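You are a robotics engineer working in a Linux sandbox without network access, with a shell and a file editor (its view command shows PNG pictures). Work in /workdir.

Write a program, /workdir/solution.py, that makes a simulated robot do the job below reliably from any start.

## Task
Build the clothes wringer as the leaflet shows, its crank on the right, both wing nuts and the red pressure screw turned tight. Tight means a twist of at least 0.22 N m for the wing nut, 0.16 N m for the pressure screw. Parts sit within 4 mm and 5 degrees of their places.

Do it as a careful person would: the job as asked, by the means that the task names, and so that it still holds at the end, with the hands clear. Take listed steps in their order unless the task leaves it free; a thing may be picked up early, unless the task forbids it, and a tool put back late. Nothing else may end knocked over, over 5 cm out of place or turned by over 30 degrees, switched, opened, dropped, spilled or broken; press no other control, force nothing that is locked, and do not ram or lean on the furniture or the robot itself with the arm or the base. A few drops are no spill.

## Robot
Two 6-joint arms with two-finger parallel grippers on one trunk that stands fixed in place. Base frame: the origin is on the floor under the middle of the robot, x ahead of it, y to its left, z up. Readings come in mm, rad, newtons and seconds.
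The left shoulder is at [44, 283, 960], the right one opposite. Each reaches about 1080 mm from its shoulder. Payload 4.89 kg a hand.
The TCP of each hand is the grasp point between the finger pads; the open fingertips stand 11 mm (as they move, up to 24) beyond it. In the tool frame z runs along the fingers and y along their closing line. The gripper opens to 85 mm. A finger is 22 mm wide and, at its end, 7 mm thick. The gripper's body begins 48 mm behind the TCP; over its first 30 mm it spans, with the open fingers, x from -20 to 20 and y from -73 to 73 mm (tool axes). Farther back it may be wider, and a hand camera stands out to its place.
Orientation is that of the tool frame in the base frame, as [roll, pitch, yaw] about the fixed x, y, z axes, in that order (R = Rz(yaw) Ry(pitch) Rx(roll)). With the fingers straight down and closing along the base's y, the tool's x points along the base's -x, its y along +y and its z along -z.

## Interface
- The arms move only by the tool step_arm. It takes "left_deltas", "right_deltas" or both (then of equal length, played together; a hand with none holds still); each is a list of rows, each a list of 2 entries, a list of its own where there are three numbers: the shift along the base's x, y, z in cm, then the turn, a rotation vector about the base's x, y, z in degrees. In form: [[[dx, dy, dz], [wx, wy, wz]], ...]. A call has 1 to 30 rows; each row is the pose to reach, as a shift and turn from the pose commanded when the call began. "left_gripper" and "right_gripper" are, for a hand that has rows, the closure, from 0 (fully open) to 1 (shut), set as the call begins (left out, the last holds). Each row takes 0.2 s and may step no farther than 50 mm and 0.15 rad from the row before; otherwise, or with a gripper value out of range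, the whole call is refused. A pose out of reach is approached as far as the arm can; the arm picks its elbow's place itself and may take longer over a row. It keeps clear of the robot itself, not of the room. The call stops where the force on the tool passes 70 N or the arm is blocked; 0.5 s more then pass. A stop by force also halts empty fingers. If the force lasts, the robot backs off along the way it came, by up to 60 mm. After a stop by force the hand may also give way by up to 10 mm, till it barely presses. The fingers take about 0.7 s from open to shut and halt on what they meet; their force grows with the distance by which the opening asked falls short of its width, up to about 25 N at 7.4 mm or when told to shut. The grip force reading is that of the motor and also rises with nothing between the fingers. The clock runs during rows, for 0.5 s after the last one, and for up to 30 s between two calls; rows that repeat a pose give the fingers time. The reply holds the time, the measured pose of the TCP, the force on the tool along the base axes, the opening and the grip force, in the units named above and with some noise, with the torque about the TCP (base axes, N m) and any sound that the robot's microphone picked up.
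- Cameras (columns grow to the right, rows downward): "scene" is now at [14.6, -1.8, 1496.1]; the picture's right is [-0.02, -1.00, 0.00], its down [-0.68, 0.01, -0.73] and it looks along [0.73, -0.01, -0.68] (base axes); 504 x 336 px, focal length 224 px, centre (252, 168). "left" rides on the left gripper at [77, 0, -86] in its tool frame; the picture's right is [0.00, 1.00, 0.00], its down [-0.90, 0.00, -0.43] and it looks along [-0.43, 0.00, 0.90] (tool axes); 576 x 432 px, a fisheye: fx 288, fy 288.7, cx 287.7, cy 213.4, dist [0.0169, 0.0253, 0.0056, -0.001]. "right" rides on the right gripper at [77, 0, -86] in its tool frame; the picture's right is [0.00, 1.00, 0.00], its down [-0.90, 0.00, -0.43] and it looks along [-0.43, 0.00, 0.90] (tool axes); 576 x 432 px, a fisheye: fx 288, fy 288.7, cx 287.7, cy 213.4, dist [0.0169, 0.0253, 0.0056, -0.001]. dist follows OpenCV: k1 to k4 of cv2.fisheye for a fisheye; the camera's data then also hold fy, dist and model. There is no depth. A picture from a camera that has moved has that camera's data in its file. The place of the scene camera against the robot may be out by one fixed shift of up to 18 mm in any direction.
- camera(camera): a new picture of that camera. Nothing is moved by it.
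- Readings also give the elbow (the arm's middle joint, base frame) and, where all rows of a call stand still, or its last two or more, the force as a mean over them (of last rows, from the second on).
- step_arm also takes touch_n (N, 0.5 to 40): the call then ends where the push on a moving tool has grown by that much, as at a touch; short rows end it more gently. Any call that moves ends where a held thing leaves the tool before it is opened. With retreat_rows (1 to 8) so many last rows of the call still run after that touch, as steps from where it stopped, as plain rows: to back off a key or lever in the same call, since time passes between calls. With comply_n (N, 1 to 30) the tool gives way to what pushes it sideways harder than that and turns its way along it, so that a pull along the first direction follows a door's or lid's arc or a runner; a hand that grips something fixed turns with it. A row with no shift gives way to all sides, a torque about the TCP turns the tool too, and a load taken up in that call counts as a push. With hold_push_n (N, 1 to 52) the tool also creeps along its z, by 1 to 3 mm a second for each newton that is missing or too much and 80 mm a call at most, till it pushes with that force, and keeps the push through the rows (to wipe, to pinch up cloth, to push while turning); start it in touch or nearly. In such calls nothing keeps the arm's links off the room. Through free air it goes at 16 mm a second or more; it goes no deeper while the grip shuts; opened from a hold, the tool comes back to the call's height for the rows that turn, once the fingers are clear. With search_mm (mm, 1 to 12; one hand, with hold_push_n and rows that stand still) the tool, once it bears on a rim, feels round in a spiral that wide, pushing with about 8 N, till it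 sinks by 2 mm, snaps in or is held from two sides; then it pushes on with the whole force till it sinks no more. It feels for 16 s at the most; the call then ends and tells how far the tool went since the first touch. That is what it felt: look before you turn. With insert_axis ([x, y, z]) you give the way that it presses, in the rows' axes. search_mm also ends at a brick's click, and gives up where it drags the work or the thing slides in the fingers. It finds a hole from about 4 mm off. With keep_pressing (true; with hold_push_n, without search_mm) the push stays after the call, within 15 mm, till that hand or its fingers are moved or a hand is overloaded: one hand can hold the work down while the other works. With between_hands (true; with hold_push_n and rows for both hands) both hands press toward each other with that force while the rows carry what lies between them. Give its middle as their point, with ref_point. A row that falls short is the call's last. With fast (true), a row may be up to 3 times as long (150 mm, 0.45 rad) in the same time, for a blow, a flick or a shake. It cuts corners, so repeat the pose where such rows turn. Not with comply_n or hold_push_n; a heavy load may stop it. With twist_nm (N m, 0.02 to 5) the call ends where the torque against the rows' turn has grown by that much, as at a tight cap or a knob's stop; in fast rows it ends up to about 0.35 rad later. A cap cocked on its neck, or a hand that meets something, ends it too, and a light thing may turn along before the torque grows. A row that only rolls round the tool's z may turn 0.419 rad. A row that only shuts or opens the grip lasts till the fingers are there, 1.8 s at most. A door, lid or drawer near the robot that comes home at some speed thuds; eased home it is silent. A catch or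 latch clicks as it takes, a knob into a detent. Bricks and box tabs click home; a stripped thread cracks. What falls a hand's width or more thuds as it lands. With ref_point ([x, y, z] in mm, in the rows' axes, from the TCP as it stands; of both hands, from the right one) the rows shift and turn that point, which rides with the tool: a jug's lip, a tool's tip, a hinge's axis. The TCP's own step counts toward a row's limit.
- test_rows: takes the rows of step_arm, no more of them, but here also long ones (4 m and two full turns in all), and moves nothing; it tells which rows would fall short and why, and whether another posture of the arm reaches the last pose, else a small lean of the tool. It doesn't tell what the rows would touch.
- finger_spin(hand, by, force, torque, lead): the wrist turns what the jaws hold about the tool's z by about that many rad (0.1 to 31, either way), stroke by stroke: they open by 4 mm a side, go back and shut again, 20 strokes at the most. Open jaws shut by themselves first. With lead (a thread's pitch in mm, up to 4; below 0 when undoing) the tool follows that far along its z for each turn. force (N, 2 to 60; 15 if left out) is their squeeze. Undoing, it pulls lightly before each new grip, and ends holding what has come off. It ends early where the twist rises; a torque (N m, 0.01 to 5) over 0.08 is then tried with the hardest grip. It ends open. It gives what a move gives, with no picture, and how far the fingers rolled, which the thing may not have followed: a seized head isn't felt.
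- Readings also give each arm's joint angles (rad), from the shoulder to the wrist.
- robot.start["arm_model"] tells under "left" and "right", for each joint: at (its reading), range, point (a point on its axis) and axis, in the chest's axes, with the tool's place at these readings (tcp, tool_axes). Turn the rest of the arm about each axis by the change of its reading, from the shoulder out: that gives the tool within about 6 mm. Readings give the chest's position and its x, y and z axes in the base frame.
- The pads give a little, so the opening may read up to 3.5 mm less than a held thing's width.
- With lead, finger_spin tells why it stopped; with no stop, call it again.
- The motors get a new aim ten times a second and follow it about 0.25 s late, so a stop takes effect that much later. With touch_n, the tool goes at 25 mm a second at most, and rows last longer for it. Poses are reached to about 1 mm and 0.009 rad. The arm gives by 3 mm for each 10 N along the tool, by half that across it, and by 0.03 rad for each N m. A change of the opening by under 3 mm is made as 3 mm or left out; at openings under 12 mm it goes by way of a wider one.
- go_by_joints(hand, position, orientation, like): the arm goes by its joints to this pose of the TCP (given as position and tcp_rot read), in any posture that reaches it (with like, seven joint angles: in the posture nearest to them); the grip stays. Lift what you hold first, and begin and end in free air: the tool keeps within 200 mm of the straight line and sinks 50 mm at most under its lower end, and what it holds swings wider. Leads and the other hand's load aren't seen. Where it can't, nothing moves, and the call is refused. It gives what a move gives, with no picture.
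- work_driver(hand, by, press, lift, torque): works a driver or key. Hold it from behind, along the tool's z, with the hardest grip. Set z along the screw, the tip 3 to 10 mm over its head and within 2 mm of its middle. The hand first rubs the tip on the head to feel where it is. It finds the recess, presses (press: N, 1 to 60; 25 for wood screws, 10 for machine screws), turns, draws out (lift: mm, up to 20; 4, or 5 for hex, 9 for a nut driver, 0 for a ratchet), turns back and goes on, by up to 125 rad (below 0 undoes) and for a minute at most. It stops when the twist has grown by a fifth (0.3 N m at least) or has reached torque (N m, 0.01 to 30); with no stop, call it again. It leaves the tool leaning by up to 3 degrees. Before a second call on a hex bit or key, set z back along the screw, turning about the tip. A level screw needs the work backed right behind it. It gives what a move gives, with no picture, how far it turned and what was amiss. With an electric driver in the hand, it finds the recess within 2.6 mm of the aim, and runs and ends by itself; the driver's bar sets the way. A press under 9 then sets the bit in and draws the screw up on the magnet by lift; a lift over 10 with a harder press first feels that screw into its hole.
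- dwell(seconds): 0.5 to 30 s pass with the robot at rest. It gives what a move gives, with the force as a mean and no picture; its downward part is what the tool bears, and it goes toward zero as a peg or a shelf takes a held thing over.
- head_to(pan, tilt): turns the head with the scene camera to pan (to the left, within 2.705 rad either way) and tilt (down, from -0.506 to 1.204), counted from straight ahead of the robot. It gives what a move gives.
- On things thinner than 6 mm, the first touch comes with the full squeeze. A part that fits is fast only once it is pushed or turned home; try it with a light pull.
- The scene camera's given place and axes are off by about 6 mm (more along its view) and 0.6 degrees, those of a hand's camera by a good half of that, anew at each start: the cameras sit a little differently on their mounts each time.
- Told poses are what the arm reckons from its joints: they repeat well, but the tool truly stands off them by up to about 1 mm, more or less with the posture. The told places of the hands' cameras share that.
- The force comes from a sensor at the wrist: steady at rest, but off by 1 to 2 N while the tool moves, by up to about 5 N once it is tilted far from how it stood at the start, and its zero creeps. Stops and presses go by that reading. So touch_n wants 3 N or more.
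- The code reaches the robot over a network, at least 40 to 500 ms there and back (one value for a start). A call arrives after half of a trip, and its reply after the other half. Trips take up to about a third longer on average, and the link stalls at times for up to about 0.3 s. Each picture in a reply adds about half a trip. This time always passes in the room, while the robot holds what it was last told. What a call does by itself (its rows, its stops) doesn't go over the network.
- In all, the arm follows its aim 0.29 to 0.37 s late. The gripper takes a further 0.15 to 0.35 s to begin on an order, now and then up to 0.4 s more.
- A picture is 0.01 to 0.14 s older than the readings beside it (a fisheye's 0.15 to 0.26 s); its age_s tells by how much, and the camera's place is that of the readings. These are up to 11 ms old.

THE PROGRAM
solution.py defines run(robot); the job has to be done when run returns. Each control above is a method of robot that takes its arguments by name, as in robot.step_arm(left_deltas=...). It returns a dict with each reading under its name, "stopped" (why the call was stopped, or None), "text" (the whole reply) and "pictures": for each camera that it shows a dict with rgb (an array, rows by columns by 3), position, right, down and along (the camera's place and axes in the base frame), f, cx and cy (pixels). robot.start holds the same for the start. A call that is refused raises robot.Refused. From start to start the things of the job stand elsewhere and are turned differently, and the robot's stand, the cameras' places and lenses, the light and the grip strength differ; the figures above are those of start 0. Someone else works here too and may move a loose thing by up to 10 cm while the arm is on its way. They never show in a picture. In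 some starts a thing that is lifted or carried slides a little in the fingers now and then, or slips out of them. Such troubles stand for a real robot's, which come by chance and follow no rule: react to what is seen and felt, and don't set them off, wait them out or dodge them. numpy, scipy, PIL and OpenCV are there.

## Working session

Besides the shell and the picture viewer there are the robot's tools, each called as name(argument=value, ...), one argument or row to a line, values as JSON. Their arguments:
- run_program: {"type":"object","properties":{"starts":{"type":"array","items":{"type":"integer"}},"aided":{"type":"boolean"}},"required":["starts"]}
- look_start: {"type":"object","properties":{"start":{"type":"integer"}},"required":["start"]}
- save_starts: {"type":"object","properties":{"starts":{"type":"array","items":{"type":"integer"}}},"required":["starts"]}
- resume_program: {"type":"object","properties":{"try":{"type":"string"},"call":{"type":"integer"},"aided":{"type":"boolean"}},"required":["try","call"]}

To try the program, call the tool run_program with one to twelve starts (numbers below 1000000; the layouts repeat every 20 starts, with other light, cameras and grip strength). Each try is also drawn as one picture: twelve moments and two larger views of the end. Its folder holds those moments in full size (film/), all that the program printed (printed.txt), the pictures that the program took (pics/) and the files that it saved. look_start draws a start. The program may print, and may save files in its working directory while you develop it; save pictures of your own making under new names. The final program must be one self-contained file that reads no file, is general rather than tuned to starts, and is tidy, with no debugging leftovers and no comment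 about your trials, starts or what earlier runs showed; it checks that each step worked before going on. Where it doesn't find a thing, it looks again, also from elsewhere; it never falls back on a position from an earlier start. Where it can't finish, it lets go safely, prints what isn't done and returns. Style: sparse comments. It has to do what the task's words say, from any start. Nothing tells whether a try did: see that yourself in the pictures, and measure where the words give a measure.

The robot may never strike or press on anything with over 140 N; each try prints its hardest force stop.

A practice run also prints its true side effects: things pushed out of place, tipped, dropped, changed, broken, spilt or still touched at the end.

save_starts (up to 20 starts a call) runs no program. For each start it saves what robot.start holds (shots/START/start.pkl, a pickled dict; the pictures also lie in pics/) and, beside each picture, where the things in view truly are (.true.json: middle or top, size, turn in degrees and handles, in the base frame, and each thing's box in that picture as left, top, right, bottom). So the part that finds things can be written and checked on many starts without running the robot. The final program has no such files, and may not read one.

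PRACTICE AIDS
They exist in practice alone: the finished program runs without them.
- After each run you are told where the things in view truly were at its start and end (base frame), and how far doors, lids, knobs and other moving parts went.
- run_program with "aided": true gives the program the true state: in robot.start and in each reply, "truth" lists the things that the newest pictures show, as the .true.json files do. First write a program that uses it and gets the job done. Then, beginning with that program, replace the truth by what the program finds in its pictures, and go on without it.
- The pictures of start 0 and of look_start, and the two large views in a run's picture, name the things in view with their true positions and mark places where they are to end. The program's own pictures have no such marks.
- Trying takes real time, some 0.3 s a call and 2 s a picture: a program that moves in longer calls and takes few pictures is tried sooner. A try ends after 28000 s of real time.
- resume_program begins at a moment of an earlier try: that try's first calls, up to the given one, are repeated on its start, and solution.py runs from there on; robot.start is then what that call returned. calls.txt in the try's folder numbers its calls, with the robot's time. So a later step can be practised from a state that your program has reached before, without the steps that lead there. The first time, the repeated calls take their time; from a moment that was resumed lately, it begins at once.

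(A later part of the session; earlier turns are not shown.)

```bash
cd /workdir && cat src/g_plan.py
```

```text
# ---------------------------------------------------------------- choosing grasps

Plan = namedtuple("Plan", "cost first then")


def strung(T, offsets, step=14):
    """Poses from T along a run of offsets."""
    knots = np.vstack([np.zeros(3), offsets])
    points = [np.linspace(a, b, int(np.linalg.norm(b - a) / step) + 1, endpoint=False) for a, b in zip(knots, knots[1:])]
    return np.array([shift(*p) @ T for p in np.vstack(points + [knots[-1]])])


def cramped(room):
    return max(0, 5 - room) ** 2 / 8 if room > 0.9 else np.inf


class Stop:
    """An arm with a part in its fingers at the pose at. The part comes or goes by the offsets in way, the open hand
    by those in back. bound is what it costs at the least."""

    def __init__(self, arm, grasp, shape, at, way, obstacles, bound, q, taking):
        self.arm, self.grasp, self.shape, self.at, self.way, self.obstacles = arm, grasp, shape, at, way, obstacles
        self.bound, self.q, self.taking, self.opening, self.back = bound, q, taking, None, None

    @property
    def tool(self):
        return self.at @ self.grasp.T

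    def room(self, qs, width, more=()):
        if qs is None:
            return 0
        return clearance(self.arm.linkage.spheres(qs, hand_spheres(round(width))), self.obstacles + list(more), 5).min()

    @cached_property
    def cost(self):
        width, along, best = self.grasp.width, self.arm.linkage.along, np.inf
        if self.room(self.q, width + 2) < 0.9:
            return best
        qs = along(strung(self.tool, self.way))
        loaded = self.room(qs, width)
        if loaded < 0.9:
            return best
        straight = -45 * self.tool[:3, 2]
        for back in ([self.way[-1][2] * EZ], [straight, straight + 30 * EZ]):
            out = along(strung(self.tool, back))
            for gap in (8, 5, 3) if out is not None else ():
                extra = (8 - gap) ** 2 / (16 if self.taking else 80)
                if extra < best:
                    room = min(loaded, self.room(out, width + 2 * gap), self.room(out, width + 2 * gap, [(self.shape, self.at)]) + 1)
                    if extra + cramped(room) < best:
                        best, self.opening, self.back = extra + cramped(room), width + 2 * gap, back
        return self.bound + best + strain(qs).max() - strain(self.q)


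def cheapest(stops, limit=np.inf):
    best = None
    for stop in stops:
        if stop.bound >= limit:
            break
        if stop.cost < limit:
            best, limit = stop, stop.cost
    return best


class Planner:
    """Finds how a part gets to its seat: in one go, from hand to hand, or by way of the board."""

    def __init__(self, cell, part, seat):
        self.cell, self.part, self.kind, self.obstacles = cell, part, part.kind, cell.obstacles(part)
        holder = next((arm for arm in cell.arms if arm.load is part), None)
        self.grasps = {arm: list(part.kind.grasps) for arm in cell.arms}
        if holder:
            held = Grasp(inv(holder.grip), holder.width, 0)
            self.grasps[holder].append(held)
            self.starts = {(holder, id(held)): [Stop(holder, held, part.shape, part.T, None, [], 0, holder.q, True)]}
            self.starts[holder, id(held)][0].cost = 0
        else:
            rolls = range(0, 360, 15) if self.kind is ROLLER else [0]
            self.starts = self.stops([(part.T @ rx(roll), 0) for roll in rolls], self.lift(), True)
        stances = [(seat @ T, cost) for T, cost in self.kind.stances]
        self.ends = self.stops(stances, self.kind.way @ cell.frame[:3, :3].T, False)

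    def lift(self):
        x, y, z = place(inv(self.cell.frame), self.part.middle)
        return rises(max(55, 240 - z) if abs(x) < 40 and abs(y) < 140 else 55)

    def stops(self, poses, way, taking):
        """The stops within reach for the part at these poses, by arm and grasp, the cheapest first."""
        stops = {}
        for arm, grasps in self.grasps.items():
            tools = np.array([T for T, _ in poses])[:, None] @ np.array([grasp.T for grasp in grasps])
            qs = arm.linkage.joints(tools)
            bounds = np.array([[cost] for _, cost in poses]) + strain(qs) + 0 * arm.linkage.joints(shift(*way[-1]) @ tools)[..., 0]
            bounds[tools[..., 2, 2] > 0.3] = np.nan
            obstacles = self.obstacles + [arm.other.parked]
            for i, k in zip(*np.unravel_index(np.argsort(bounds, None)[:np.isfinite(bounds).sum()], bounds.shape)):
                stop = Stop(arm, grasps[k], self.kind.shape, poses[i][0], way, obstacles, bounds[i, k], qs[i, k], taking)
                stops.setdefault((arm, id(grasps[k])), []).append(stop)
        return stops

    @staticmethod
    def direct(starts, ends, limit=9.0):
        bound = lambda key: starts[key][0].grasp.cost + starts[key][0].bound + ends[key][0].bound
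        best = None
        for key in sorted(starts.keys() & ends.keys(), key=bound):
            own = starts[key][0].grasp.cost
            if bound(key) >= limit:
                break
            first = cheapest(starts[key], limit - own - ends[key][0].bound)
            then = first and cheapest(ends[key], limit - own - first.cost)
            if then:
                cost = own + first.cost + then.cost + 0.15 * np.abs(first.q - then.q).max()
                if cost < limit:
                    best, limit = Plan(cost, first, then), cost - 0.2
        return best

    def by_handover(self, limit):
        """The plan's second entry is the pair of stops in the air."""
        core = np.array([(0, 0, 5, 16), (0, 0, -50, 30), (0, 0, -105, 42), (0, 0, -170, 45), (0, 0, -240, 50), (82, 0, -97, 22)])
        best, tries = None, 0
        for giver in self.cell.arms:
            groups = [[stops for (arm, _), stops in table.items() if arm is who]
                      for table, who in ((self.starts, giver), (self.ends, giver.other))]
            groups = [sorted(group, key=lambda stops: stops[0].grasp.cost + stops[0].bound)[:700] for group in groups]
            if not all(groups):
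                continue
            a, b = (carried([stops[0].grasp.T for stops in group], core) for group in groups)
            gaps = (cdist(a[..., :3].reshape(-1, 3), b[..., :3].reshape(-1, 3)).reshape(len(a), 6, len(b), 6)
                    - core[:, 3, None, None] - core[:, 3]).min((1, 3))
            bounds = np.add.outer(*([stops[0].grasp.cost + stops[0].bound for stops in group] for group in groups))
            bounds += np.where(gaps > 8, np.maximum(30 - gaps, 0) / 20, np.inf)
            chosen = lru_cache(None)(lambda side, k: cheapest(groups[side][k], 6))
            for i, j in zip(*np.unravel_index(np.argsort(bounds, None), bounds.shape)):
                if bounds[i, j] >= limit or tries > 400:
                    break
                first, last = chosen(0, i), chosen(0, i) and chosen(1, j)
                if last:
                    cost = bounds[i, j] + first.cost - groups[0][i][0].bound + last.cost - groups[1][j][0].bound
                    tries += cost < limit
                    meeting = cost < limit and self.meeting(first, last, limit - cost)
                    if meeting:
                        best, limit = Plan(cost + meeting[0], first, meeting[1:]), cost + meeting[0] - 0.5
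        return best

    @cached_property
    def air(self):
        return np.array([self.cell.board @ shift(x, y, z) @ rz(yaw) @ rx(roll) @ shift(*-self.kind.painted.middle)
                         for x, y, z in box([-160], (-90, 0, 90), (110, 170, 250))
                         for yaw in range(0, 360, 30) for roll in range(0, 360, 30)])

    def meeting(self, first, last, limit):
        """Where in the air the part can pass from the first stop's grasp to the last one's."""
        pair = first, last
        qs = [stop.arm.linkage.joints(self.air @ stop.grasp.T, -0.1) for stop in pair]
        costs = (sum(strain(q) + 0.1 * np.abs(q - stop.q).max(1) for q, stop in zip(qs, pair))
                 + (self.air[:, 2, 3] - self.air[:, 2, 3].min()) / 200)
        for k in np.argsort(costs)[:12]:
            if not costs[k] < limit:
                break
            at, stops, sweeps = self.air[k], [], []
            for stop, q in zip(pair, qs):
                stops.append(Stop(stop.arm, stop.grasp, stop.shape, at, None, [], 0, q[k], True))
                stops[-1].opening, stops[-1].back = stop.grasp.width + 16, [-60 * stops[-1].tool[:3, 2]]
                out = stop.arm.linkage.along(strung(stops[-1].tool, stops[-1].back, 35))
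                if out is not None:
                    sweeps.append(stop.arm.linkage.spheres(out, hand_spheres(round(stops[-1].opening))))
            solid = self.obstacles + [(LAYER, self.cell.board)]
            if (len(sweeps) == 2 and clearance(carried(at, first.shape.spheres), solid, 20)[0] >= 20
                    and all(clearance(sweep, solid).min() >= 15 and clearance(sweep, [(first.shape, at)], 2).min() > 1.5
                            and clearance(sweep, [(Cloud(other[0]), np.eye(4))], 7).min() >= 7
                            for sweep, other in zip(sweeps, sweeps[::-1]))):
                return costs[k], *stops
        return None

    def clearings(self):
        """Free places on the board, the handiest first."""
        board, size = self.cell.board, min(np.linalg.norm(self.kind.shape.half), 40)
        spots = place(board, box(np.arange(-200, -90, 12), np.arange(-330, 331, 12), [14]))
        solid = [(FIXTURES, board)] + self.cell.bodies(self.part)
        room = clearance(np.c_[spots, np.zeros(len(spots))][:, None], solid, size + 45)
        costs, chosen = (size + 45 - room) / 12 + np.abs(spots[:, 1]) / 200 + spots[:, 0] / 150, []
        for k in np.argsort(costs):
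            if room[k] > size + 10 and all(np.linalg.norm(spots[k] - spot) > 70 for spot in chosen):
                chosen.append(spots[k])
        return chosen[:3]

    def by_board(self, limit):
        """The plan's second entry is the stop that puts the part down."""
        best, board, count = None, self.cell.board, 0
        rests = sorted(self.kind.rests, key=lambda rest: slope(rest[2, :3]))
        rests = [rest @ twin for rest in rests for twin in (self.kind.twins if slope(rest[2, :3]) > 1 else UPRIGHT)]
        for rest, (rank, spot) in itertools.product(rests, enumerate(self.clearings())):
            for yaw in range(0, 360 if slope(rest[2, :3]) > 1 else 180, 30):
                stops = self.stops([(resting(self.kind, rz(yaw) @ rest, spot, board), 0)], rises(55), True)
                first = self.direct(self.starts, stops, limit)
                onward = first and self.direct(stops, self.ends, limit - first.cost)
                cost = first.cost + (onward.cost if onward else 9 + slope(rest[2, :3]) / 45) if first else np.inf
                if cost < limit:
                    best, limit = Plan(cost, first.first, first.then), cost - 0.3
                count += best is not None
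                if count > 14 and limit < 9:
                    return best
        return best

    def plan(self):
        """Returns the name of the best way and its plan."""
        plans = {"seat": self.direct(self.starts, self.ends)}
        limit = plans["seat"].cost - 3 if plans["seat"] else 16
        if limit > 2:
            plans["hand" if self.kind.long else "board"] = (self.by_handover if self.kind.long else self.by_board)(limit)
        return next(((name, plan) for name, plan in reversed(plans.items()) if plan), (None, None))
```

```bash
cd /workdir && cat src/h_hands.py
```

```text
# ---------------------------------------------------------------- finding, carrying and seating parts

# The spaces to look at, as ranges in the frame's axes for the left hand, with distance, lean and opening.
BOARD_LOOKS = [(((-200, 60), (170, 380), [0]), 320, 10, OPEN), (((-250, -80), (-40, 200), [0]), 280, 15, OPEN),
               (((-200, 66), (0, 330), (0, 100)), 360, 45, OPEN)]
FRAME_LOOKS = [(((-66, 66), (0, 128), (0, 200)), 300, 55, 50), (((-66, 66), (-60, 128), (0, 180)), 330, 25, 20)]
SEARCH_ORDER = [(CRANK, ROLLER), (PAN,), (SPRING,), (BAR, FEED), (SCREW,), (BRASS,), (WOOD,), (NUT,)]
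TOUCH = 4.0


def misfit(kind, T, seat):
    """How far a part is from a seat, in mm and degrees."""
    mm = np.linalg.norm(place(T, kind.painted.middle) - place(seat, kind.painted.middle))
    if kind.painted is RUBBER:
        return mm, min(slope(T[:3, 0], (seat @ twin)[:3, 0]) for twin in kind.twins)
    if kind in (NUT, SCREW):
        return mm, slope(T[:3, 2], seat[:3, 2])
    return mm, min(apart(T, seat @ twin)[1] for twin in kind.twins)


class Fitter(Cell):
    def holder(self):
        return next((arm for arm in self.arms if arm.load), None)

    def hiders(self, *without):
        return self.bodies(*without) + [(FIXTURES, self.board)]

    def move_frame(self, T):
        for part in self.parts:
            if part.seated:
                part.T = T @ inv(self.frame) @ part.T
        self.frame = T

    def sweep(self, looks):
        views = []
        for arm in self.arms:
            self.park(arm.other)
            own = []
            for ranges, distance, lean, width in [] if arm.load else looks:
                points = place(self.board, box(*ranges) * (1, arm.side, 1))
                own += filter(None, [self.look(arm, points, distance, lean, own[-2:], width=width)])
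            views += own
        return views

    def survey(self):
        for x, yaw in ((620, 30), (520, 0), (680, 50)):
            views = []
            for arm in self.arms:
                self.travel(arm, shift(x, arm.side * 230, 1090) @ rz(-arm.side * yaw) @ ry(-20) @ DOWN)
                views.append(self.view(arm))
            frame = find_frame(views)
            if frame.support > 0.35:
                break
        else:
            raise Setback("the frame is nowhere to be seen")
        self.frame = self.board = frame.T
        views += self.sweep(BOARD_LOOKS[:2] + FRAME_LOOKS[:1] + BOARD_LOOKS[2:] + FRAME_LOOKS[1:])
        frame, mounts = calibrate(self.frame, views)
        for arm in self.arms:
            arm.mount = arm.mount @ mounts[arm.name]
        self.frame, self.board = frame.T, frame.T @ shift(z=-1.2)
        self.parts = [Part(kind) for kind in LEAFLET for _ in kind.seats]
        self.take_stock(views)

    def take_stock(self, views):
        loose = [part for part in self.parts if not part.seated and all(arm.load is not part for arm in self.arms)]
        for part in loose:
            part.T = None
        for kinds in SEARCH_ORDER:
            parts = [part for part in loose if part.kind in kinds]
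            found = identify([part.kind for part in parts], views, self.board, self.bodies()) if parts else []
            for part, (score, T) in zip(parts, found):
                part.T = T if score > 0.5 else None
            note("stock", [score for score, _ in found]) if min([1] + [score for score, _ in found]) < 0.8 else None

    def close_look(self, part):
        """Fixes the pose of a lying part from nearby; returns whether it is there."""
        kind, spot = part.kind, place(part.T, part.kind.painted.middle)
        arm = self.arms[int(place(inv(self.board), spot)[1] < 0)]
        self.park(arm.other)
        points, others, part.views = place(part.T, part.shape.points[::12]), self.hiders(part), []
        for k, lean in enumerate((20, 45, 55, 35)):
            view = self.look(arm, points, 250 if kind.long else 165, lean, part.views, self.hiders(part))
            part.views += filter(None, [view])
            if k > 0 and part.views:
                score, T = max(polish(kind, part.T, part.views, self.board, others),
                               examine(kind, spot, heading(part.T), part.views, self.board, others), key=lambda f: f[0])
                note("close", kind.name, score, apart(T, part.T))
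                if score > (0.9 if k < 3 else 0.6):
                    part.T = T
                    return True
                if score < 0.4:
                    break
        return False

    def frame_near(self, points):
        """The frame as a body to be fitted mainly by its edges near these points."""
        away = cdist(place(self.frame, FRAME.points), points).min(1)
        return Body(FRAME, self.frame, (1.5, 1.5, 1, 0.002, 0.002, 0.004), weights=0.02 + np.exp(-(away / 55) ** 2))

    def check_frame(self, views):
        """Makes sure that the frame still stands where it did, and finds it anew if not."""
        frame = Body(FRAME, self.frame, (3, 3, 1, 0.002, 0.002, 0.02))
        fit([frame], [view.but(play=(0.7, 0.002)) for view in views], self.bodies()[1:], (4, 3, 2, 1.5))
        note("frame", frame.support, frame.count, difference(frame.T, self.frame))
        if frame.count < 300 or (frame.support > 0.4 and apart(frame.T, self.frame)[0] < 2.5 and apart(frame.T, self.frame)[1] < 0.7):
            return True
        views = self.sweep(FRAME_LOOKS)
        frames = [Body(FRAME, T, (5, 5, 1, 0.002, 0.002, 0.03)) for T in (self.frame, frame.T, find_frame(views).T)]
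        for frame in frames:
            fit([frame], [view.but(play=(0.4, 0.001)) for view in views], self.bodies()[1:], (8, 5, 3, 2, 1.5))
        frame = max(frames, key=lambda body: body.support)
        note("frame anew", frame.support, difference(frame.T, self.frame))
        if frame.support < 0.35:
            raise Setback("the frame is nowhere to be seen")
        self.move_frame(frame.T)
        return False

    def measure(self, arm, views, entry=None):
        """Finds how the part lies in the fingers. With the points of an entry, returns the frame's pose as this arm meets it there."""
        part, others = arm.load, self.bodies(arm.load)
        pad = arm.T @ shift(z=fingertip(arm.width) - 8)

        def fitted(T):
            bodies = [Body(part.shape, T, (2, 0.5, 2, 0.03, 0.08, 0.03), pad)] + ([] if entry is None else [self.frame_near(entry)])
            fit(bodies, [view.but(play=(0.15, 0.0005) if view.name == arm.name else (1, 0.002)) for view in views],
                others[len(bodies) - 1:], (4, 3, 2, 1.5))
            return bodies

        bodies = fitted(part.T)
        if bodies[0].support < 0.6:
            across, tried = np.linspace(-10, 10, 11), []
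            shifts = box(across, [0], across) @ pad[:3, :3].T
            for degrees in np.arange(-4, 5) * (2.5 if part.kind.long else 6):
                T = pad @ ry(degrees) @ inv(pad) @ part.T
                scores = match(part.kind, T, views, None, others, shifts) - 0.004 * np.linalg.norm(shifts, axis=1)
                tried.append((scores.max(), shift(*shifts[scores.argmax()]) @ T))
            rivals = [fitted(T) for _, T in sorted(tried, key=lambda t: -t[0])[:2]]
            bodies = max([bodies] + rivals, key=lambda found: found[0].support + 0.04 * (found is bodies))
        body, frame = bodies[0], bodies[-1]
        note("measure", body.support, body.count, difference(inv(arm.T) @ body.T, arm.grip), body.doubt[:3],
             *([] if entry is None else [frame.support, frame.count, difference(frame.T, self.frame)]), views=views, bodies=bodies)
        if body.support > 0.2:
            part.T, arm.grip = body.T, inv(arm.T) @ body.T
        return frame.T

    def take(self, part, stop):
        """Closes in on the part from the end of the stop's way back, and grips it."""
        arm, tool = stop.arm, part.T @ inv(stop.at) @ stop.tool
        arm.way_out = [shift(*offset) @ tool for offset in stop.back]
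        self.line(arm, arm.way_out[0])
        if self.line(arm, tool, touch_n=TOUCH):
            if apart(arm.T, tool)[0] > 3:
                raise Setback("the fingers met something")
            self.line(arm, shift(z=1.5) @ arm.T)
        else:
            self.settle(arm, tool)
        self.jaws(arm, 0)
        note("grip", arm.width, stop.grasp.width, arm.force)
        if not -4 < arm.width - stop.grasp.width < 2.5 or arm.width < 1:
            self.jaws(arm, stop.opening)
            raise Setback("the fingers missed the part")
        arm.load, arm.grip = part, inv(stop.grasp.T)

    def let_go(self, stop):
        arm = stop.arm
        arm.load, arm.way_out = None, [shift(*offset) @ arm.T for offset in stop.back]
        self.jaws(arm, stop.opening)
        self.withdraw(arm)

    def withdraw(self, arm):
        self.run(arm, arm.way_out, pace=15)
        arm.way_out = []

    def pick(self, part, stop):
        arm = stop.arm
        self.park(arm.other)
        self.travel(arm, shift(*stop.back[-1]) @ stop.tool, stop.opening)
        view, others = self.view(arm).but(play=(0.15, 0.0005)), self.hiders(part)
        alone = refine(part.kind, part.T, [view], others, (3, 2), (1.5, 1.5, 1.5, 0.03, 0.03, 0.03))
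        note("pregrasp", alone.support, alone.count, difference(alone.T, part.T), views=[view], bodies=[alone])
        if alone.support < 0.2:
            raise Setback("the part is no longer where it was")
        before = part.T
        part.T = refine(part.kind, part.T, [view] + [v.but(play=(0.7, 0.0015)) for v in part.views], others, (3, 2, 1.5)).T
        stop.at = part.T @ inv(before) @ stop.at if part.kind is not ROLLER else shift(*(part.T - before)[:3, 3]) @ stop.at
        part.T = stop.at
        self.take(part, stop)
        arm.way_out = [shift(*offset) @ arm.T for offset in stop.way]
        self.withdraw(arm)
        self.measure(arm, [self.view(arm)])

    def hand_over(self, give, take):
        part = give.arm.load
        self.park(take.arm)
        self.travel(give.arm, give.tool)
        self.travel(take.arm, shift(*take.back[-1]) @ take.tool, take.opening)
        self.measure(give.arm, [self.view(give.arm), self.view(take.arm)])
        self.take(part, take)
        take.arm.way_out = []
        self.let_go(give)
        self.measure(take.arm, [self.view(take.arm), self.view(give.arm)])
        self.park(give.arm)

    def put_down(self, stop):
        arm = stop.arm
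        self.park(arm.other)
        arm.way_out = [shift(*stop.way[-1]) @ stop.tool]
        self.travel(arm, arm.way_out[0])
        self.line(arm, shift(z=-2.5) @ stop.tool, touch_n=3)
        self.let_go(stop)

    def insert(self, stop, seat):
        """Lowers the held part into its seat, with the other hand's camera looking on."""
        arm, part, kind = stop.arm, stop.arm.load, stop.arm.load.kind
        frame, stance = self.frame, inv(self.frame) @ stop.at
        entry = place(frame @ shift(*kind.way[0]) @ stance, part.shape.points[::12])
        swept = [arm.cloud([*strung(stop.tool, stop.way, 40), *strung(stop.tool, stop.back, 40)])]

        def tool_at(offset):
            return frame @ shift(*offset) @ stance @ inv(arm.grip)

        def onlooker(unlike):
            hiders = self.bodies(part) + [(hand_shape(round(arm.width)), tool_at(kind.way[0]))]
            view = self.look(arm.other, entry, 260 if kind.long else 170, 65, unlike, hiders, swept)
            return [view] if view else []

        self.park(arm.other)
        self.travel(arm, tool_at(kind.way[-1]))
        views = [self.view(arm)]
        views += onlooker(views)
        if not self.check_frame(views):
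            return False
        frame = self.measure(arm, views, entry)
        arm.way_out = [tool_at(kind.way[-1])]
        self.line(arm, tool_at(kind.way[-1]))
        if self.line(arm, tool_at(kind.way[0]), touch_n=TOUCH):
            raise Setback("the part met something over its seat")
        arm.way_out = [tool_at(offset) for offset in kind.way]
        for attempt, aside in enumerate([(0, 0), (0, 0), (0.8, 0), (-0.8, 0), (0, 0.8), (0, -0.8)]):
            if attempt < 2:
                views = [self.view(arm), self.view(arm.other)]
                frame = self.measure(arm, views + onlooker(views), entry)
            self.settle(arm, tool_at(kind.way[0] + (*aside, 0)))
            self.line(arm, tool_at((*aside, -1.5)), touch_n=TOUCH)
            height = (inv(frame) @ part.T - stance)[2, 3]
            note("descend", height, arm.force, arm.torque)
            if height < 2:
                break
            self.line(arm, tool_at(kind.way[0]), 15)
        else:
            raise Setback("the part does not go in")
        self.let_go(stop)
        return self.confirm(part, seat, [self.view(arm), self.view(arm.other)])

    def confirm(self, part, seat, views):
        """Checks in the pictures that a part sits in its seat."""
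        kind, stance = part.kind, inv(self.frame) @ part.T
        guess = min((seat @ T for T, _ in kind.stances if kind.painted is not part.shape or kind is NUT or T[2, 3] == 0),
                    key=lambda T: apart(T, stance)[1] if kind is not CRANK else apart(T, seat)[1])
        body = Body(part.shape, self.frame @ guess, (3, 3, 3, 0.08, 0.08, 0.08))
        frame = self.frame_near(place(body.T, part.shape.points[::12]))
        fit([body, frame], [view.but(play=(0.7, 0.002)) for view in views], self.bodies(part)[1:], (4, 3, 2, 1.5))
        mm, degrees = misfit(kind, body.T, frame.T @ seat)
        note("confirm", body.support, body.count, mm, degrees, difference(body.T, frame.T @ guess), views=views, bodies=[body, frame])
        part.T, part.seated = self.frame @ inv(frame.T) @ body.T, body.support > 0.2 and mm < 3.8 and degrees < 8
        return part.seated

    def find(self, kind, seat):
        """A loose part of this kind, the handiest for the seat, with its pose fixed."""
        parts = [part for part in self.parts if part.kind is kind and not part.seated]
        for search in range(3):
            known = [part for part in parts if part.T is not None]
            for part in sorted(known, key=lambda p: 300 * len(p.failed) + np.linalg.norm(p.middle - place(self.frame, seat[:3, 3]))):
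                if self.close_look(part):
                    return part
                break
            self.take_stock(self.sweep(BOARD_LOOKS))
        raise Setback(f"the {kind.name} is nowhere to be seen")

    def step(self, kind, seat):
        """Brings a part one move nearer to the seat; returns whether it sits there."""
        arm = self.holder()
        part = arm.load if arm else self.find(kind, seat)
        how, plan = Planner(self, part, self.frame @ seat).plan()
        note("plan", kind.name, how, plan and (plan.cost, plan.first.arm.name, slope(plan.first.tool[:3, 2], -EZ)))
        if plan is None:
            part.failed.append(None)
            raise Setback(f"there is no way to take the {kind.name}")
        if not arm:
            self.pick(part, plan.first)
        elif how == "hand":
            self.hand_over(*plan.then)
        elif how == "board":
            self.put_down(plan.then)
        else:
            return self.insert(plan.then, seat)
        return False

    def recover(self):
        for arm in self.arms:
            if arm.load and arm.width < 1.5:
                arm.load.T, arm.load = None, None
            self.withdraw(arm)

    def mount(self, kind, seat):
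        setbacks = 0
        for _ in range(20):
            try:
                if self.step(kind, seat):
                    return
            except Setback as trouble:
                note("setback", str(trouble))
                setbacks += 1
                if setbacks > 3:
                    break
                self.recover()
        raise Setback(f"the {kind.name} could not be put in")
```

```bash
cd /workdir && cat src/c_vision.py src/d_kin.py
```

```text
# ---------------------------------------------------------------- pictures and model fitting

MOUNT_PLAY = (3, 3, 5, 0.006, 0.006, 0.006)


class View:
    """One picture. hands: the opening and pose of its own hand and of the other one.
    play: how far its camera may stand off its reckoned place, rest (mm, rad)."""

    def __init__(self, picture, name, mount, hands):
        axes = np.c_[picture["right"], picture["down"], picture["along"]]
        self.T = self.rest = pose(picture["position"], Rotation.from_matrix(axes).as_matrix()) @ mount
        self.name, self.play, (self.width, self.tool) = name, (0.25, 0.0006), hands[0]
        self.blockers = [(hand_shape(round(width)), T) for width, T in hands]
        self.focal = np.array([picture["f"], picture.get("fy", picture["f"])])
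        self.centre = np.array([picture["cx"], picture["cy"]]) - 0.5
        self.lens = picture.get("dist")
        self.rgb = np.ascontiguousarray(picture["rgb"], np.uint8)
        self.size, self.likely = np.array(self.rgb.shape[1::-1]), None

    def but(self, **changes):
        twin = copy.copy(self)
        vars(twin).update(changes)
        return twin

    @property
    def eye(self):
        return self.T[:3, 3]

    def bent(self, angle):
        k, a2 = self.lens, angle * angle
        return 1 + a2 * (k[0] + a2 * (k[1] + a2 * (k[2] + a2 * k[3])))

    def project(self, points):
        p = (points - self.eye) @ self.T[:3, :3]
        if self.lens is None:
            scale = 1 / np.maximum(p[..., 2], 1)
        else:
            r = np.hypot(p[..., 0], p[..., 1]) + 1e-9
            angle = np.minimum(np.arctan2(r, p[..., 2]), 1.5)
            scale = angle * self.bent(angle) / r
        return p[..., :2] * scale[..., None] * self.focal + self.centre

    def rays(self, pixels):
        xy = (np.asarray(pixels, float) - self.centre) / self.focal
        z = np.ones(xy.shape[:-1] + (1,))
        if self.lens is not None:
            angle = r = np.linalg.norm(xy, axis=-1, keepdims=True) + 1e-9
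            for _ in range(8):
                angle = r / self.bent(angle)
            xy, z = xy * np.sin(angle) / r, np.cos(angle)
        return unit(np.concatenate([xy, z], -1) @ self.T[:3, :3].T)

    def on_level(self, pixels, z):
        rays = self.rays(pixels)
        return self.eye + rays * (z - self.eye[2]) / np.minimum(rays[..., 2:], -1e-3)

    def inside(self, pixels, margin=4):
        framed = np.all((pixels > margin) & (pixels < self.size - 1 - margin), -1)
        return framed & (np.linalg.norm(pixels - self.centre, axis=-1) < 0.56 * self.size[0])

    def open_to(self, points, others=()):
        """Which points are in the picture and not hidden by the hands or by the other bodies."""
        free = self.inside(self.project(points))
        for shape, T in self.blockers + list(others):
            if free.any():
                back = inv(T)
                free[free] = ~shape.blocks(place(back, self.eye), place(back, points[free]))
        return free

    @cached_property
    def tensor(self):
        """Colour structure tensor at twice the resolution, relative to the brightness."""
        image = cv2.resize(self.rgb.astype(np.float32), None, fx=2, fy=2, interpolation=cv2.INTER_CUBIC)
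        image = cv2.GaussianBlur(image, (0, 0), 1.1)
        light = 0.4 * cv2.blur(image.mean(2), (9, 9))[..., None] + 50
        gx, gy = (cv2.Sobel(image, -1, *k, scale=25) / light for k in ((1, 0), (0, 1)))
        return np.dstack([(gx * gx).mean(2), (gx * gy).mean(2), (gy * gy).mean(2)])

    @cached_property
    def flow(self):
        """The blurred direction of the edges, as cosine and sine of the doubled angle."""
        xx, xy, yy = np.moveaxis(cv2.resize(self.tensor, self.size, interpolation=cv2.INTER_AREA), -1, 0)
        return cv2.GaussianBlur(np.dstack([xx - yy, 2 * xy]) / (xx + yy + 80)[..., None], (0, 0), 1.2)

    @cached_property
    def clear(self):
        """A mask of the pixels that no hand covers."""
        rows, columns = np.mgrid[2:self.size[1]:4, 2:self.size[0]:4]
        free = self.open_to(self.eye + 330 * self.rays(np.c_[columns.ravel(), rows.ravel()]))
        return cv2.resize(cv2.erode(np.float32(free).reshape(rows.shape), None), self.size)

    def tints(self, board):
        """Red against green, green against blue and brightness, all relative to the parts board."""
        logs = np.log(cv2.GaussianBlur(np.float32(self.rgb), (0, 0), 0.8) + 6)
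        spots = place(board, box(np.linspace(-215, 95, 24), np.linspace(-380, 380, 50), [0]))
        pixels = self.project(spots[self.open_to(spots, [(FRAME, board)])])
        if len(pixels) < 20:
            return None
        tints = logs @ np.float32([[1, 0, 0.33], [-1, 1, 0.33], [0, -1, 0.33]])
        return tints - np.median(sample(tints, pixels), 0)

    def edge_strength(self, pixels, normals):
        xx, xy, yy = np.moveaxis(sample(self.tensor, 2 * pixels + 0.5), -1, 0)
        across = xx * normals[..., 0] ** 2 + 2 * xy * normals[..., 0] * normals[..., 1] + yy * normals[..., 1] ** 2
        return np.sqrt(np.maximum(across - 1.5 * (xx + yy - across), 0))

    def edges_of(self, shape, T, others=()):
        """The visible edge points of a body: their index, place, pixel and normal in the picture."""
        index = shape.seen_edges(place(inv(T), self.eye))
        points = place(T, shape.points[index])
        free = self.open_to(points, others)
        index, points = index[free], points[free]
        pixels = self.project(points)
        run = self.project(points + 0.5 * shape.tangents[index] @ T[:3, :3].T) - pixels
        length = np.linalg.norm(run, axis=1)
        keep = length > 0.3 * 0.5 * self.focal[0] / np.linalg.norm(points - self.eye, axis=1)
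        normals = run[keep, ::-1] * (1, -1) / length[keep, None]
        return index[keep], points[keep], pixels[keep], normals


def sample(image, pixels):
    flat = pixels.reshape(-1, 2).astype(np.float32)
    padded = np.pad(flat, ((0, -len(flat) % 256 + 256), (0, 0))).reshape(-1, 256, 2)
    values = cv2.remap(image, padded, None, cv2.INTER_LINEAR, borderMode=cv2.BORDER_REPLICATE)
    return values.reshape(len(padded) * 256, -1)[:len(flat)].reshape(pixels.shape[:-1] + image.shape[2:])


def find_edges(view, pixels, normals, reach):
    """For each point, the offset along its normal to the likeliest edge, and that edge's weight."""
    steps = np.arange(-reach - 0.5, reach + 0.6, 0.5)
    g = view.edge_strength(pixels[:, None] + steps[:, None] * normals[:, None], normals[:, None])
    before, here, after = g[:, :-2], g[:, 1:-1], g[:, 2:]
    merit = (here >= before) * (here > after) * here / (here + 12) * np.exp(-(steps[1:-1] / reach) ** 2)
    best = (np.arange(len(g)), merit.argmax(1))
    a, b, c = before[best], here[best], after[best]
    offsets = steps[1:-1][best[1]] + 0.25 * (a - c) / np.minimum(a - 2 * b + c, -1e-6)
    found = merit[best] > 0
    return np.where(found, offsets, 0), found * b * b / (b * b + 25)


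class Body:
    """A shape being fitted. spread: how far it may lie from T (three shifts, three turns), reckoned at the pose about."""

    def __init__(self, shape, T, spread, about=None, views=None, weights=1.0):
        self.shape, self.T, self.prior, self.views, self.shares = shape, T, T, views, shape.shares * weights
        about = shift(*T[:3, 3]) if about is None else about
        lever = np.eye(6)
        lever[:3, 3:] = np.cross(np.eye(3), about[:3, 3] - T[:3, 3]).T
        self.stiffness = np.kron(np.eye(2), about[:3, :3]).T @ lever / np.array(spread, float)[:, None]
        self.support, self.count, self.doubt = 0.0, 0.0, np.full(6, np.inf)


def fit(bodies, views, others=(), reaches=(5, 3, 2, 1.5), mounts=False):
    """Moves the bodies, and within their play the cameras, until the model's edges lie on the pictures' edges."""
    names = sorted({v.name for v in views}) if mounts else []
    count = 6 * (len(bodies) + len(views) + len(names))
    block = lambda k: slice(6 * k, 6 * k + 6)
    lead, x = 6 * len(bodies), np.zeros(count)
    x[lead:lead + 6 * len(views)] = np.ravel([difference(inv(v.rest) @ v.T, np.eye(4)) for v in views])
    stiff = 1 / np.r_[np.repeat([v.play for v in views], 3), MOUNT_PLAY * len(names)]
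    for reach in np.repeat(reaches, 2):
        rows, misses, weights, owners = [], [], [], []
        for j, view in enumerate(views):
            shown = [b for b in bodies if b.views is None or view in b.views]
            for body in shown:
                i = bodies.index(body)
                around = [(b.shape, b.T) for b in shown if b is not body] + list(others)
                index, points, pixels, normals = view.edges_of(body.shape, body.T, around)
                if not len(index):
                    continue
                offsets, weight = find_edges(view, pixels, normals, reach)
                g = np.stack([((view.project(points + 0.1 * e) - pixels) * normals).sum(1) for e in np.eye(3)], 1) / 0.1
                J = np.zeros((len(index), count))
                J[:, block(i)] = np.c_[g, np.cross(points - body.T[:3, 3], g)]
                R = view.T[:3, :3]
                J[:, block(len(bodies) + j)] = -np.c_[g @ R, np.cross(points - view.eye, g) @ R]
                if mounts:
                    J[:, block(len(bodies) + len(views) + names.index(view.name))] = J[:, block(len(bodies) + j)]
                share = body.shares[index]
                rows.append(J)
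                misses.append(offsets)
                weights.append(weight * share)
                owners.append(np.c_[np.full(len(index), i), share])
        if not rows:
            break
        J, miss, weight, owner = np.vstack(rows), np.concatenate(misses), np.concatenate(weights), np.vstack(owners)
        H0, pull = np.zeros((count, count)), np.zeros(count)
        H0[lead:, lead:], pull[lead:] = np.diag(stiff ** 2), -stiff ** 2 * x[lead:]
        for i, body in enumerate(bodies):
            H0[block(i), block(i)] = body.stiffness.T @ body.stiffness
            pull[block(i)] = H0[block(i), block(i)] @ difference(body.prior, body.T)
        d = np.zeros(count)
        for scale in (reach, reach / 2, reach / 3, reach / 3):
            w = weight / (1 + ((miss - J @ d) / scale) ** 2) ** 2
            H = (J.T * w) @ J + H0
            d = np.linalg.solve(H, J.T @ (w * miss) + pull)
        x += d
        doubt = np.sqrt(np.diag(np.linalg.inv(H)))
        for i, body in enumerate(bodies):
            mine = owner[:, 0] == i
            body.T, body.doubt, body.count = nudged(body.T, d[block(i)]), doubt[block(i)], owner[mine, 1].sum()
            body.support = (weight * np.exp(-((miss - J @ d) / 0.9) ** 2))[mine].sum() / max(body.count, 1)
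        for j, view in enumerate(views):
            own = x[block(len(bodies) + j)]
            if mounts:
                own = own + x[block(len(bodies) + len(views) + names.index(view.name))]
            view.T = view.rest @ nudged(np.eye(4), own)
    return {name: nudged(np.eye(4), x[block(len(bodies) + len(views) + k)]) for k, name in enumerate(names)}


# ---------------------------------------------------------------- kinematics, collisions and paths

UPPER_ARM, FOREARM, WRIST_SIDE, WRIST_LINK, HAND = 425.0, 392.0, 134.0, 100.0, 242.0
JOINT_LOW = np.array([-1.5, -1.2, 0.25, -1.0, 0.3, -2.95])
JOINT_HIGH = np.array([1.5, 1.85, 2.7, 4.6, 2.84, 2.95])
LEVERS = np.array([900, 900, 600, 350, 300, 150])
DOWN = np.diag([-1.0, 1, -1, 1])
LENS = np.array([77.0, 0, -86])
SIGHT = unit([-0.43, 0, 0.9])

# Spheres over the links: weights of (root, elbow, wrist, bend, head, link axis, sideways axis), and the radius.
LINK_SPHERES = np.array(
    [(0, 0, 0, 1, 0, k, 0, 43) for k in (-20, 10, 40, 70)]
    + [(0, 0, 1, 0, 0, 0, k, 44) for k in (-100, -70, -40, -10, 20)]
    + [(0, k, 1 - k, 0, 0, 0, 0, 44 + 18 * k) for k in np.linspace(0.1, 1, 10)]
    + [(k, 1 - k, 0, 0, 0, 0, -138, 66) for k in np.linspace(0, 0.75, 6)])


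def dot(a, b):
    return (a * b).sum(-1)


class Linkage:
    """One arm in its elbow-up posture; side is 1 on the left and -1 on the right."""

    def __init__(self, side, root):
        self.side, self.root = side, root

    def chain(self, qs):
        """The tool poses and link spheres for rows of joint angles."""
        s, q = self.side, np.reshape(qs, (-1, 6)).T[..., None]
        out, across = np.cos(q[0]) * EX - s * np.sin(q[0]) * EY, s * np.sin(q[0]) * EX + np.cos(q[0]) * EY
        way = lambda angle: np.sin(angle) * out + np.cos(angle) * EZ
        elbow = self.root + UPPER_ARM * way(q[1])
        wrist = elbow + FOREARM * way(q[1] + q[2])
        link = way(q[1] + q[2] - q[3] + np.pi / 2)
        z = np.sin(q[4]) * np.cross(across, link) - s * np.cos(q[4]) * across
        x = -np.cos(q[5]) * link + s * np.sin(q[5]) * np.cross(z, link)
        bend = wrist - s * WRIST_SIDE * across
        head = bend + WRIST_LINK * link
        tools = np.tile(np.eye(4), (len(z), 1, 1))
        tools[:, :3] = np.stack([x, np.cross(z, x), z, head + HAND * z], 2)
        centres = LINK_SPHERES[:, :7] @ np.stack([self.root + 0 * z, elbow, wrist, bend, head, link, s * across], 1)
        return tools, np.dstack([centres, np.tile(LINK_SPHERES[:, 7], (len(z), 1))])

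    def spheres(self, qs, hand):
        tools, links = self.chain(qs)
        return np.concatenate([carried(tools, hand), links], 1)

    def joints(self, tools, slack=0.0):
        """The joint angles for tool poses; NaN where one is out of reach."""
        s, tools = self.side, np.asarray(tools)
        x, z = tools[..., :3, 0], tools[..., :3, 2]
        head = tools[..., :3, 3] - HAND * z - self.root
        radius2 = head[..., 0] ** 2 + head[..., 1] ** 2 - WRIST_SIDE ** 2
        azimuth = np.arctan2(head[..., 1], head[..., 0]) + s * np.arctan2(WRIST_SIDE, np.sqrt(np.abs(radius2)))
        out = np.stack([np.cos(azimuth), np.sin(azimuth), 0 * azimuth], -1)
        across = out[..., [1, 0, 2]] * (-1, 1, 0)
        link = unit(np.cross(z, across) + 1e-9)
        r, h = dot(head - WRIST_LINK * link, out), head[..., 2] - WRIST_LINK * link[..., 2]
        cosine = np.clip((r * r + h * h - UPPER_ARM ** 2 - FOREARM ** 2) / (2 * UPPER_ARM * FOREARM), -1, 1)
        elbow = np.arccos(cosine)
        shoulder = np.arctan2(r, h) - np.arctan2(FOREARM * np.sin(elbow), UPPER_ARM + FOREARM * cosine)
        pitch = shoulder + elbow + np.pi / 2 - np.arctan2(dot(link, out), link[..., 2])
        q = np.stack([-s * azimuth, shoulder, elbow, (pitch + 1.3) % (2 * np.pi) - 1.3,
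                      np.arccos(np.clip(-s * dot(z, across), -1, 1)),
                      np.arctan2(s * dot(x, np.cross(z, link)), -dot(x, link))], -1)
        fine = np.all((q > JOINT_LOW - slack) & (q < JOINT_HIGH + slack), -1) & (radius2 > 1e4)
        return np.where(fine[..., None], q, np.nan)

    def along(self, tools, slack=0.0):
        """The joint angles for a run of nearby poses, or None unless the arm passes through all of them."""
        qs = self.joints(tools, slack)
        return None if np.isnan(qs).any() or np.abs(np.diff(qs, axis=0)).max(initial=0) > 1 else qs


def strain(q):
    """A cost for postures near the stretched elbow, the straight wrist or the end of the last joint."""
    excess = [3 * (0.55 - q[..., 2]), 3 * (abs(q[..., 4] - np.pi / 2) - 1), 2 * (abs(q[..., 5]) - 2.6)]
    return np.maximum(excess, 0).sum(0)


def carried(poses, spheres):
    poses = np.reshape(poses, (-1, 4, 4))
    centres = spheres[:, :3] @ poses[:, :3, :3].transpose(0, 2, 1) + poses[:, None, :3, 3]
    return np.dstack([centres, np.tile(spheres[:, 3], (len(poses), 1))])


class Cloud:
    """Spheres as an obstacle."""

    def __init__(self, spheres):
        self.centres, self.radii = spheres[:, :3], spheres[:, 3:]
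        low, high = (self.centres - self.radii).min(0), (self.centres + self.radii).max(0)
        self.middle, self.half = (low + high) / 2, (high - low) / 2

    def gap(self, points):
        return (cdist(self.centres, points) - self.radii).min(0)


def clearance(spheres, obstacles, cap=15.0):
    """For each set of spheres, its least distance from the obstacles, counted up to cap."""
    flat = spheres.reshape(-1, 4)
    least = np.full(len(flat), float(cap))
    for shape, T in obstacles:
        points = (flat[:, :3] - T[:3, 3]) @ T[:3, :3]
        beyond = np.abs(points - shape.middle) - shape.half
        near = np.flatnonzero(np.maximum(np.maximum(beyond[:, 0], beyond[:, 1]), beyond[:, 2]) - flat[:, 3] < least)
        for k in range(0, len(near), 4000):
            some = near[k:k + 4000]
            least[some] = np.minimum(least[some], shape.gap(points[some]) - flat[some, 3])
    return least.reshape(spheres.shape[:2]).min(1, initial=cap)


def find_path(linkage, start, goal, hand, obstacles, margin=14):
    """A smooth curve of joint angles that keeps clear of the obstacles, or None."""
    rise, draw_in = np.array([0, -1, 0, -1, 0, 0]), np.array([0, -0.55, 1, 0.45, 0, 0])
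    random = np.random.default_rng(0)
    detours = [(k * rise, k * rise) for k in (0, 0.12, 0.25, 0.4)]
    for size in np.linspace(0.3, 1.1, 90):
        detours.append([size * (random.uniform(0, 0.8) * rise + random.uniform(-0.1, 1.3) * draw_in
                                + random.normal(0, (0.2, 0, 0, 0.4, 0.4, 0.5))) for _ in range(2)])
    ends = np.maximum(clearance(linkage.spheres([start, goal], hand), obstacles, margin), -2) - 1.5
    for first, second in detours:
        knots = np.array([start, 0.85 * start + 0.15 * goal + first, 0.15 * start + 0.85 * goal + second, goal])
        span = np.abs(np.diff(knots, axis=0) * LEVERS).sum()
        u = np.linspace(0, 1, int(span / 15) + 8)[:, None]
        qs = np.hstack([(1 - u) ** 3, 3 * u * (1 - u) ** 2, 3 * u * u * (1 - u), u ** 3]) @ knots
        low, high = np.min([JOINT_LOW, start, goal], 0) - 1e-6, np.max([JOINT_HIGH, start, goal], 0) + 1e-6
        if np.any((qs < low) | (qs > high)):
            continue
        away = [np.linalg.norm((qs - q) * LEVERS, axis=1) for q in (start, goal)]
        needed = np.minimum(margin, np.minimum(*(end + 0.08 * d for end, d in zip(ends, away))))
        if all(np.all(clearance(linkage.spheres(qs[k::6], hand), obstacles, margin) >= needed[k::6])
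               for k in (0, 3, 1, 4, 2, 5)):
            return qs
    return None


def timed(linkage, qs):
    """The tool poses, one for each row, that play a curve of joint angles with a soft start and stop."""
    tools = linkage.chain(qs)[0]
    turns = np.linalg.norm(rotvec(tools[1:, :3, :3] @ tools[:-1, :3, :3].transpose(0, 2, 1)), axis=1)
    rows = np.max([np.linalg.norm(np.diff(tools[:, :3, 3], axis=0), axis=1) / 44, turns / 0.135,
                   np.abs(np.diff(qs, axis=0)).max(1) / 0.17], 0)
    clock = np.r_[0, np.cumsum(rows + 1e-9)]
    count = int(clock[-1]) + 3
    pace = np.minimum(np.minimum(np.arange(count) + 1, count - np.arange(count)) * 0.4, 1)
    moments = np.cumsum(pace) / pace.sum() * clock[-1]
    if np.diff(np.r_[0, moments]).max() > 1:
        moments = np.linspace(0, clock[-1], count + 1)[1:]
    return list(linkage.chain(np.column_stack([np.interp(moments, clock, q) for q in qs.T]))[0])
```

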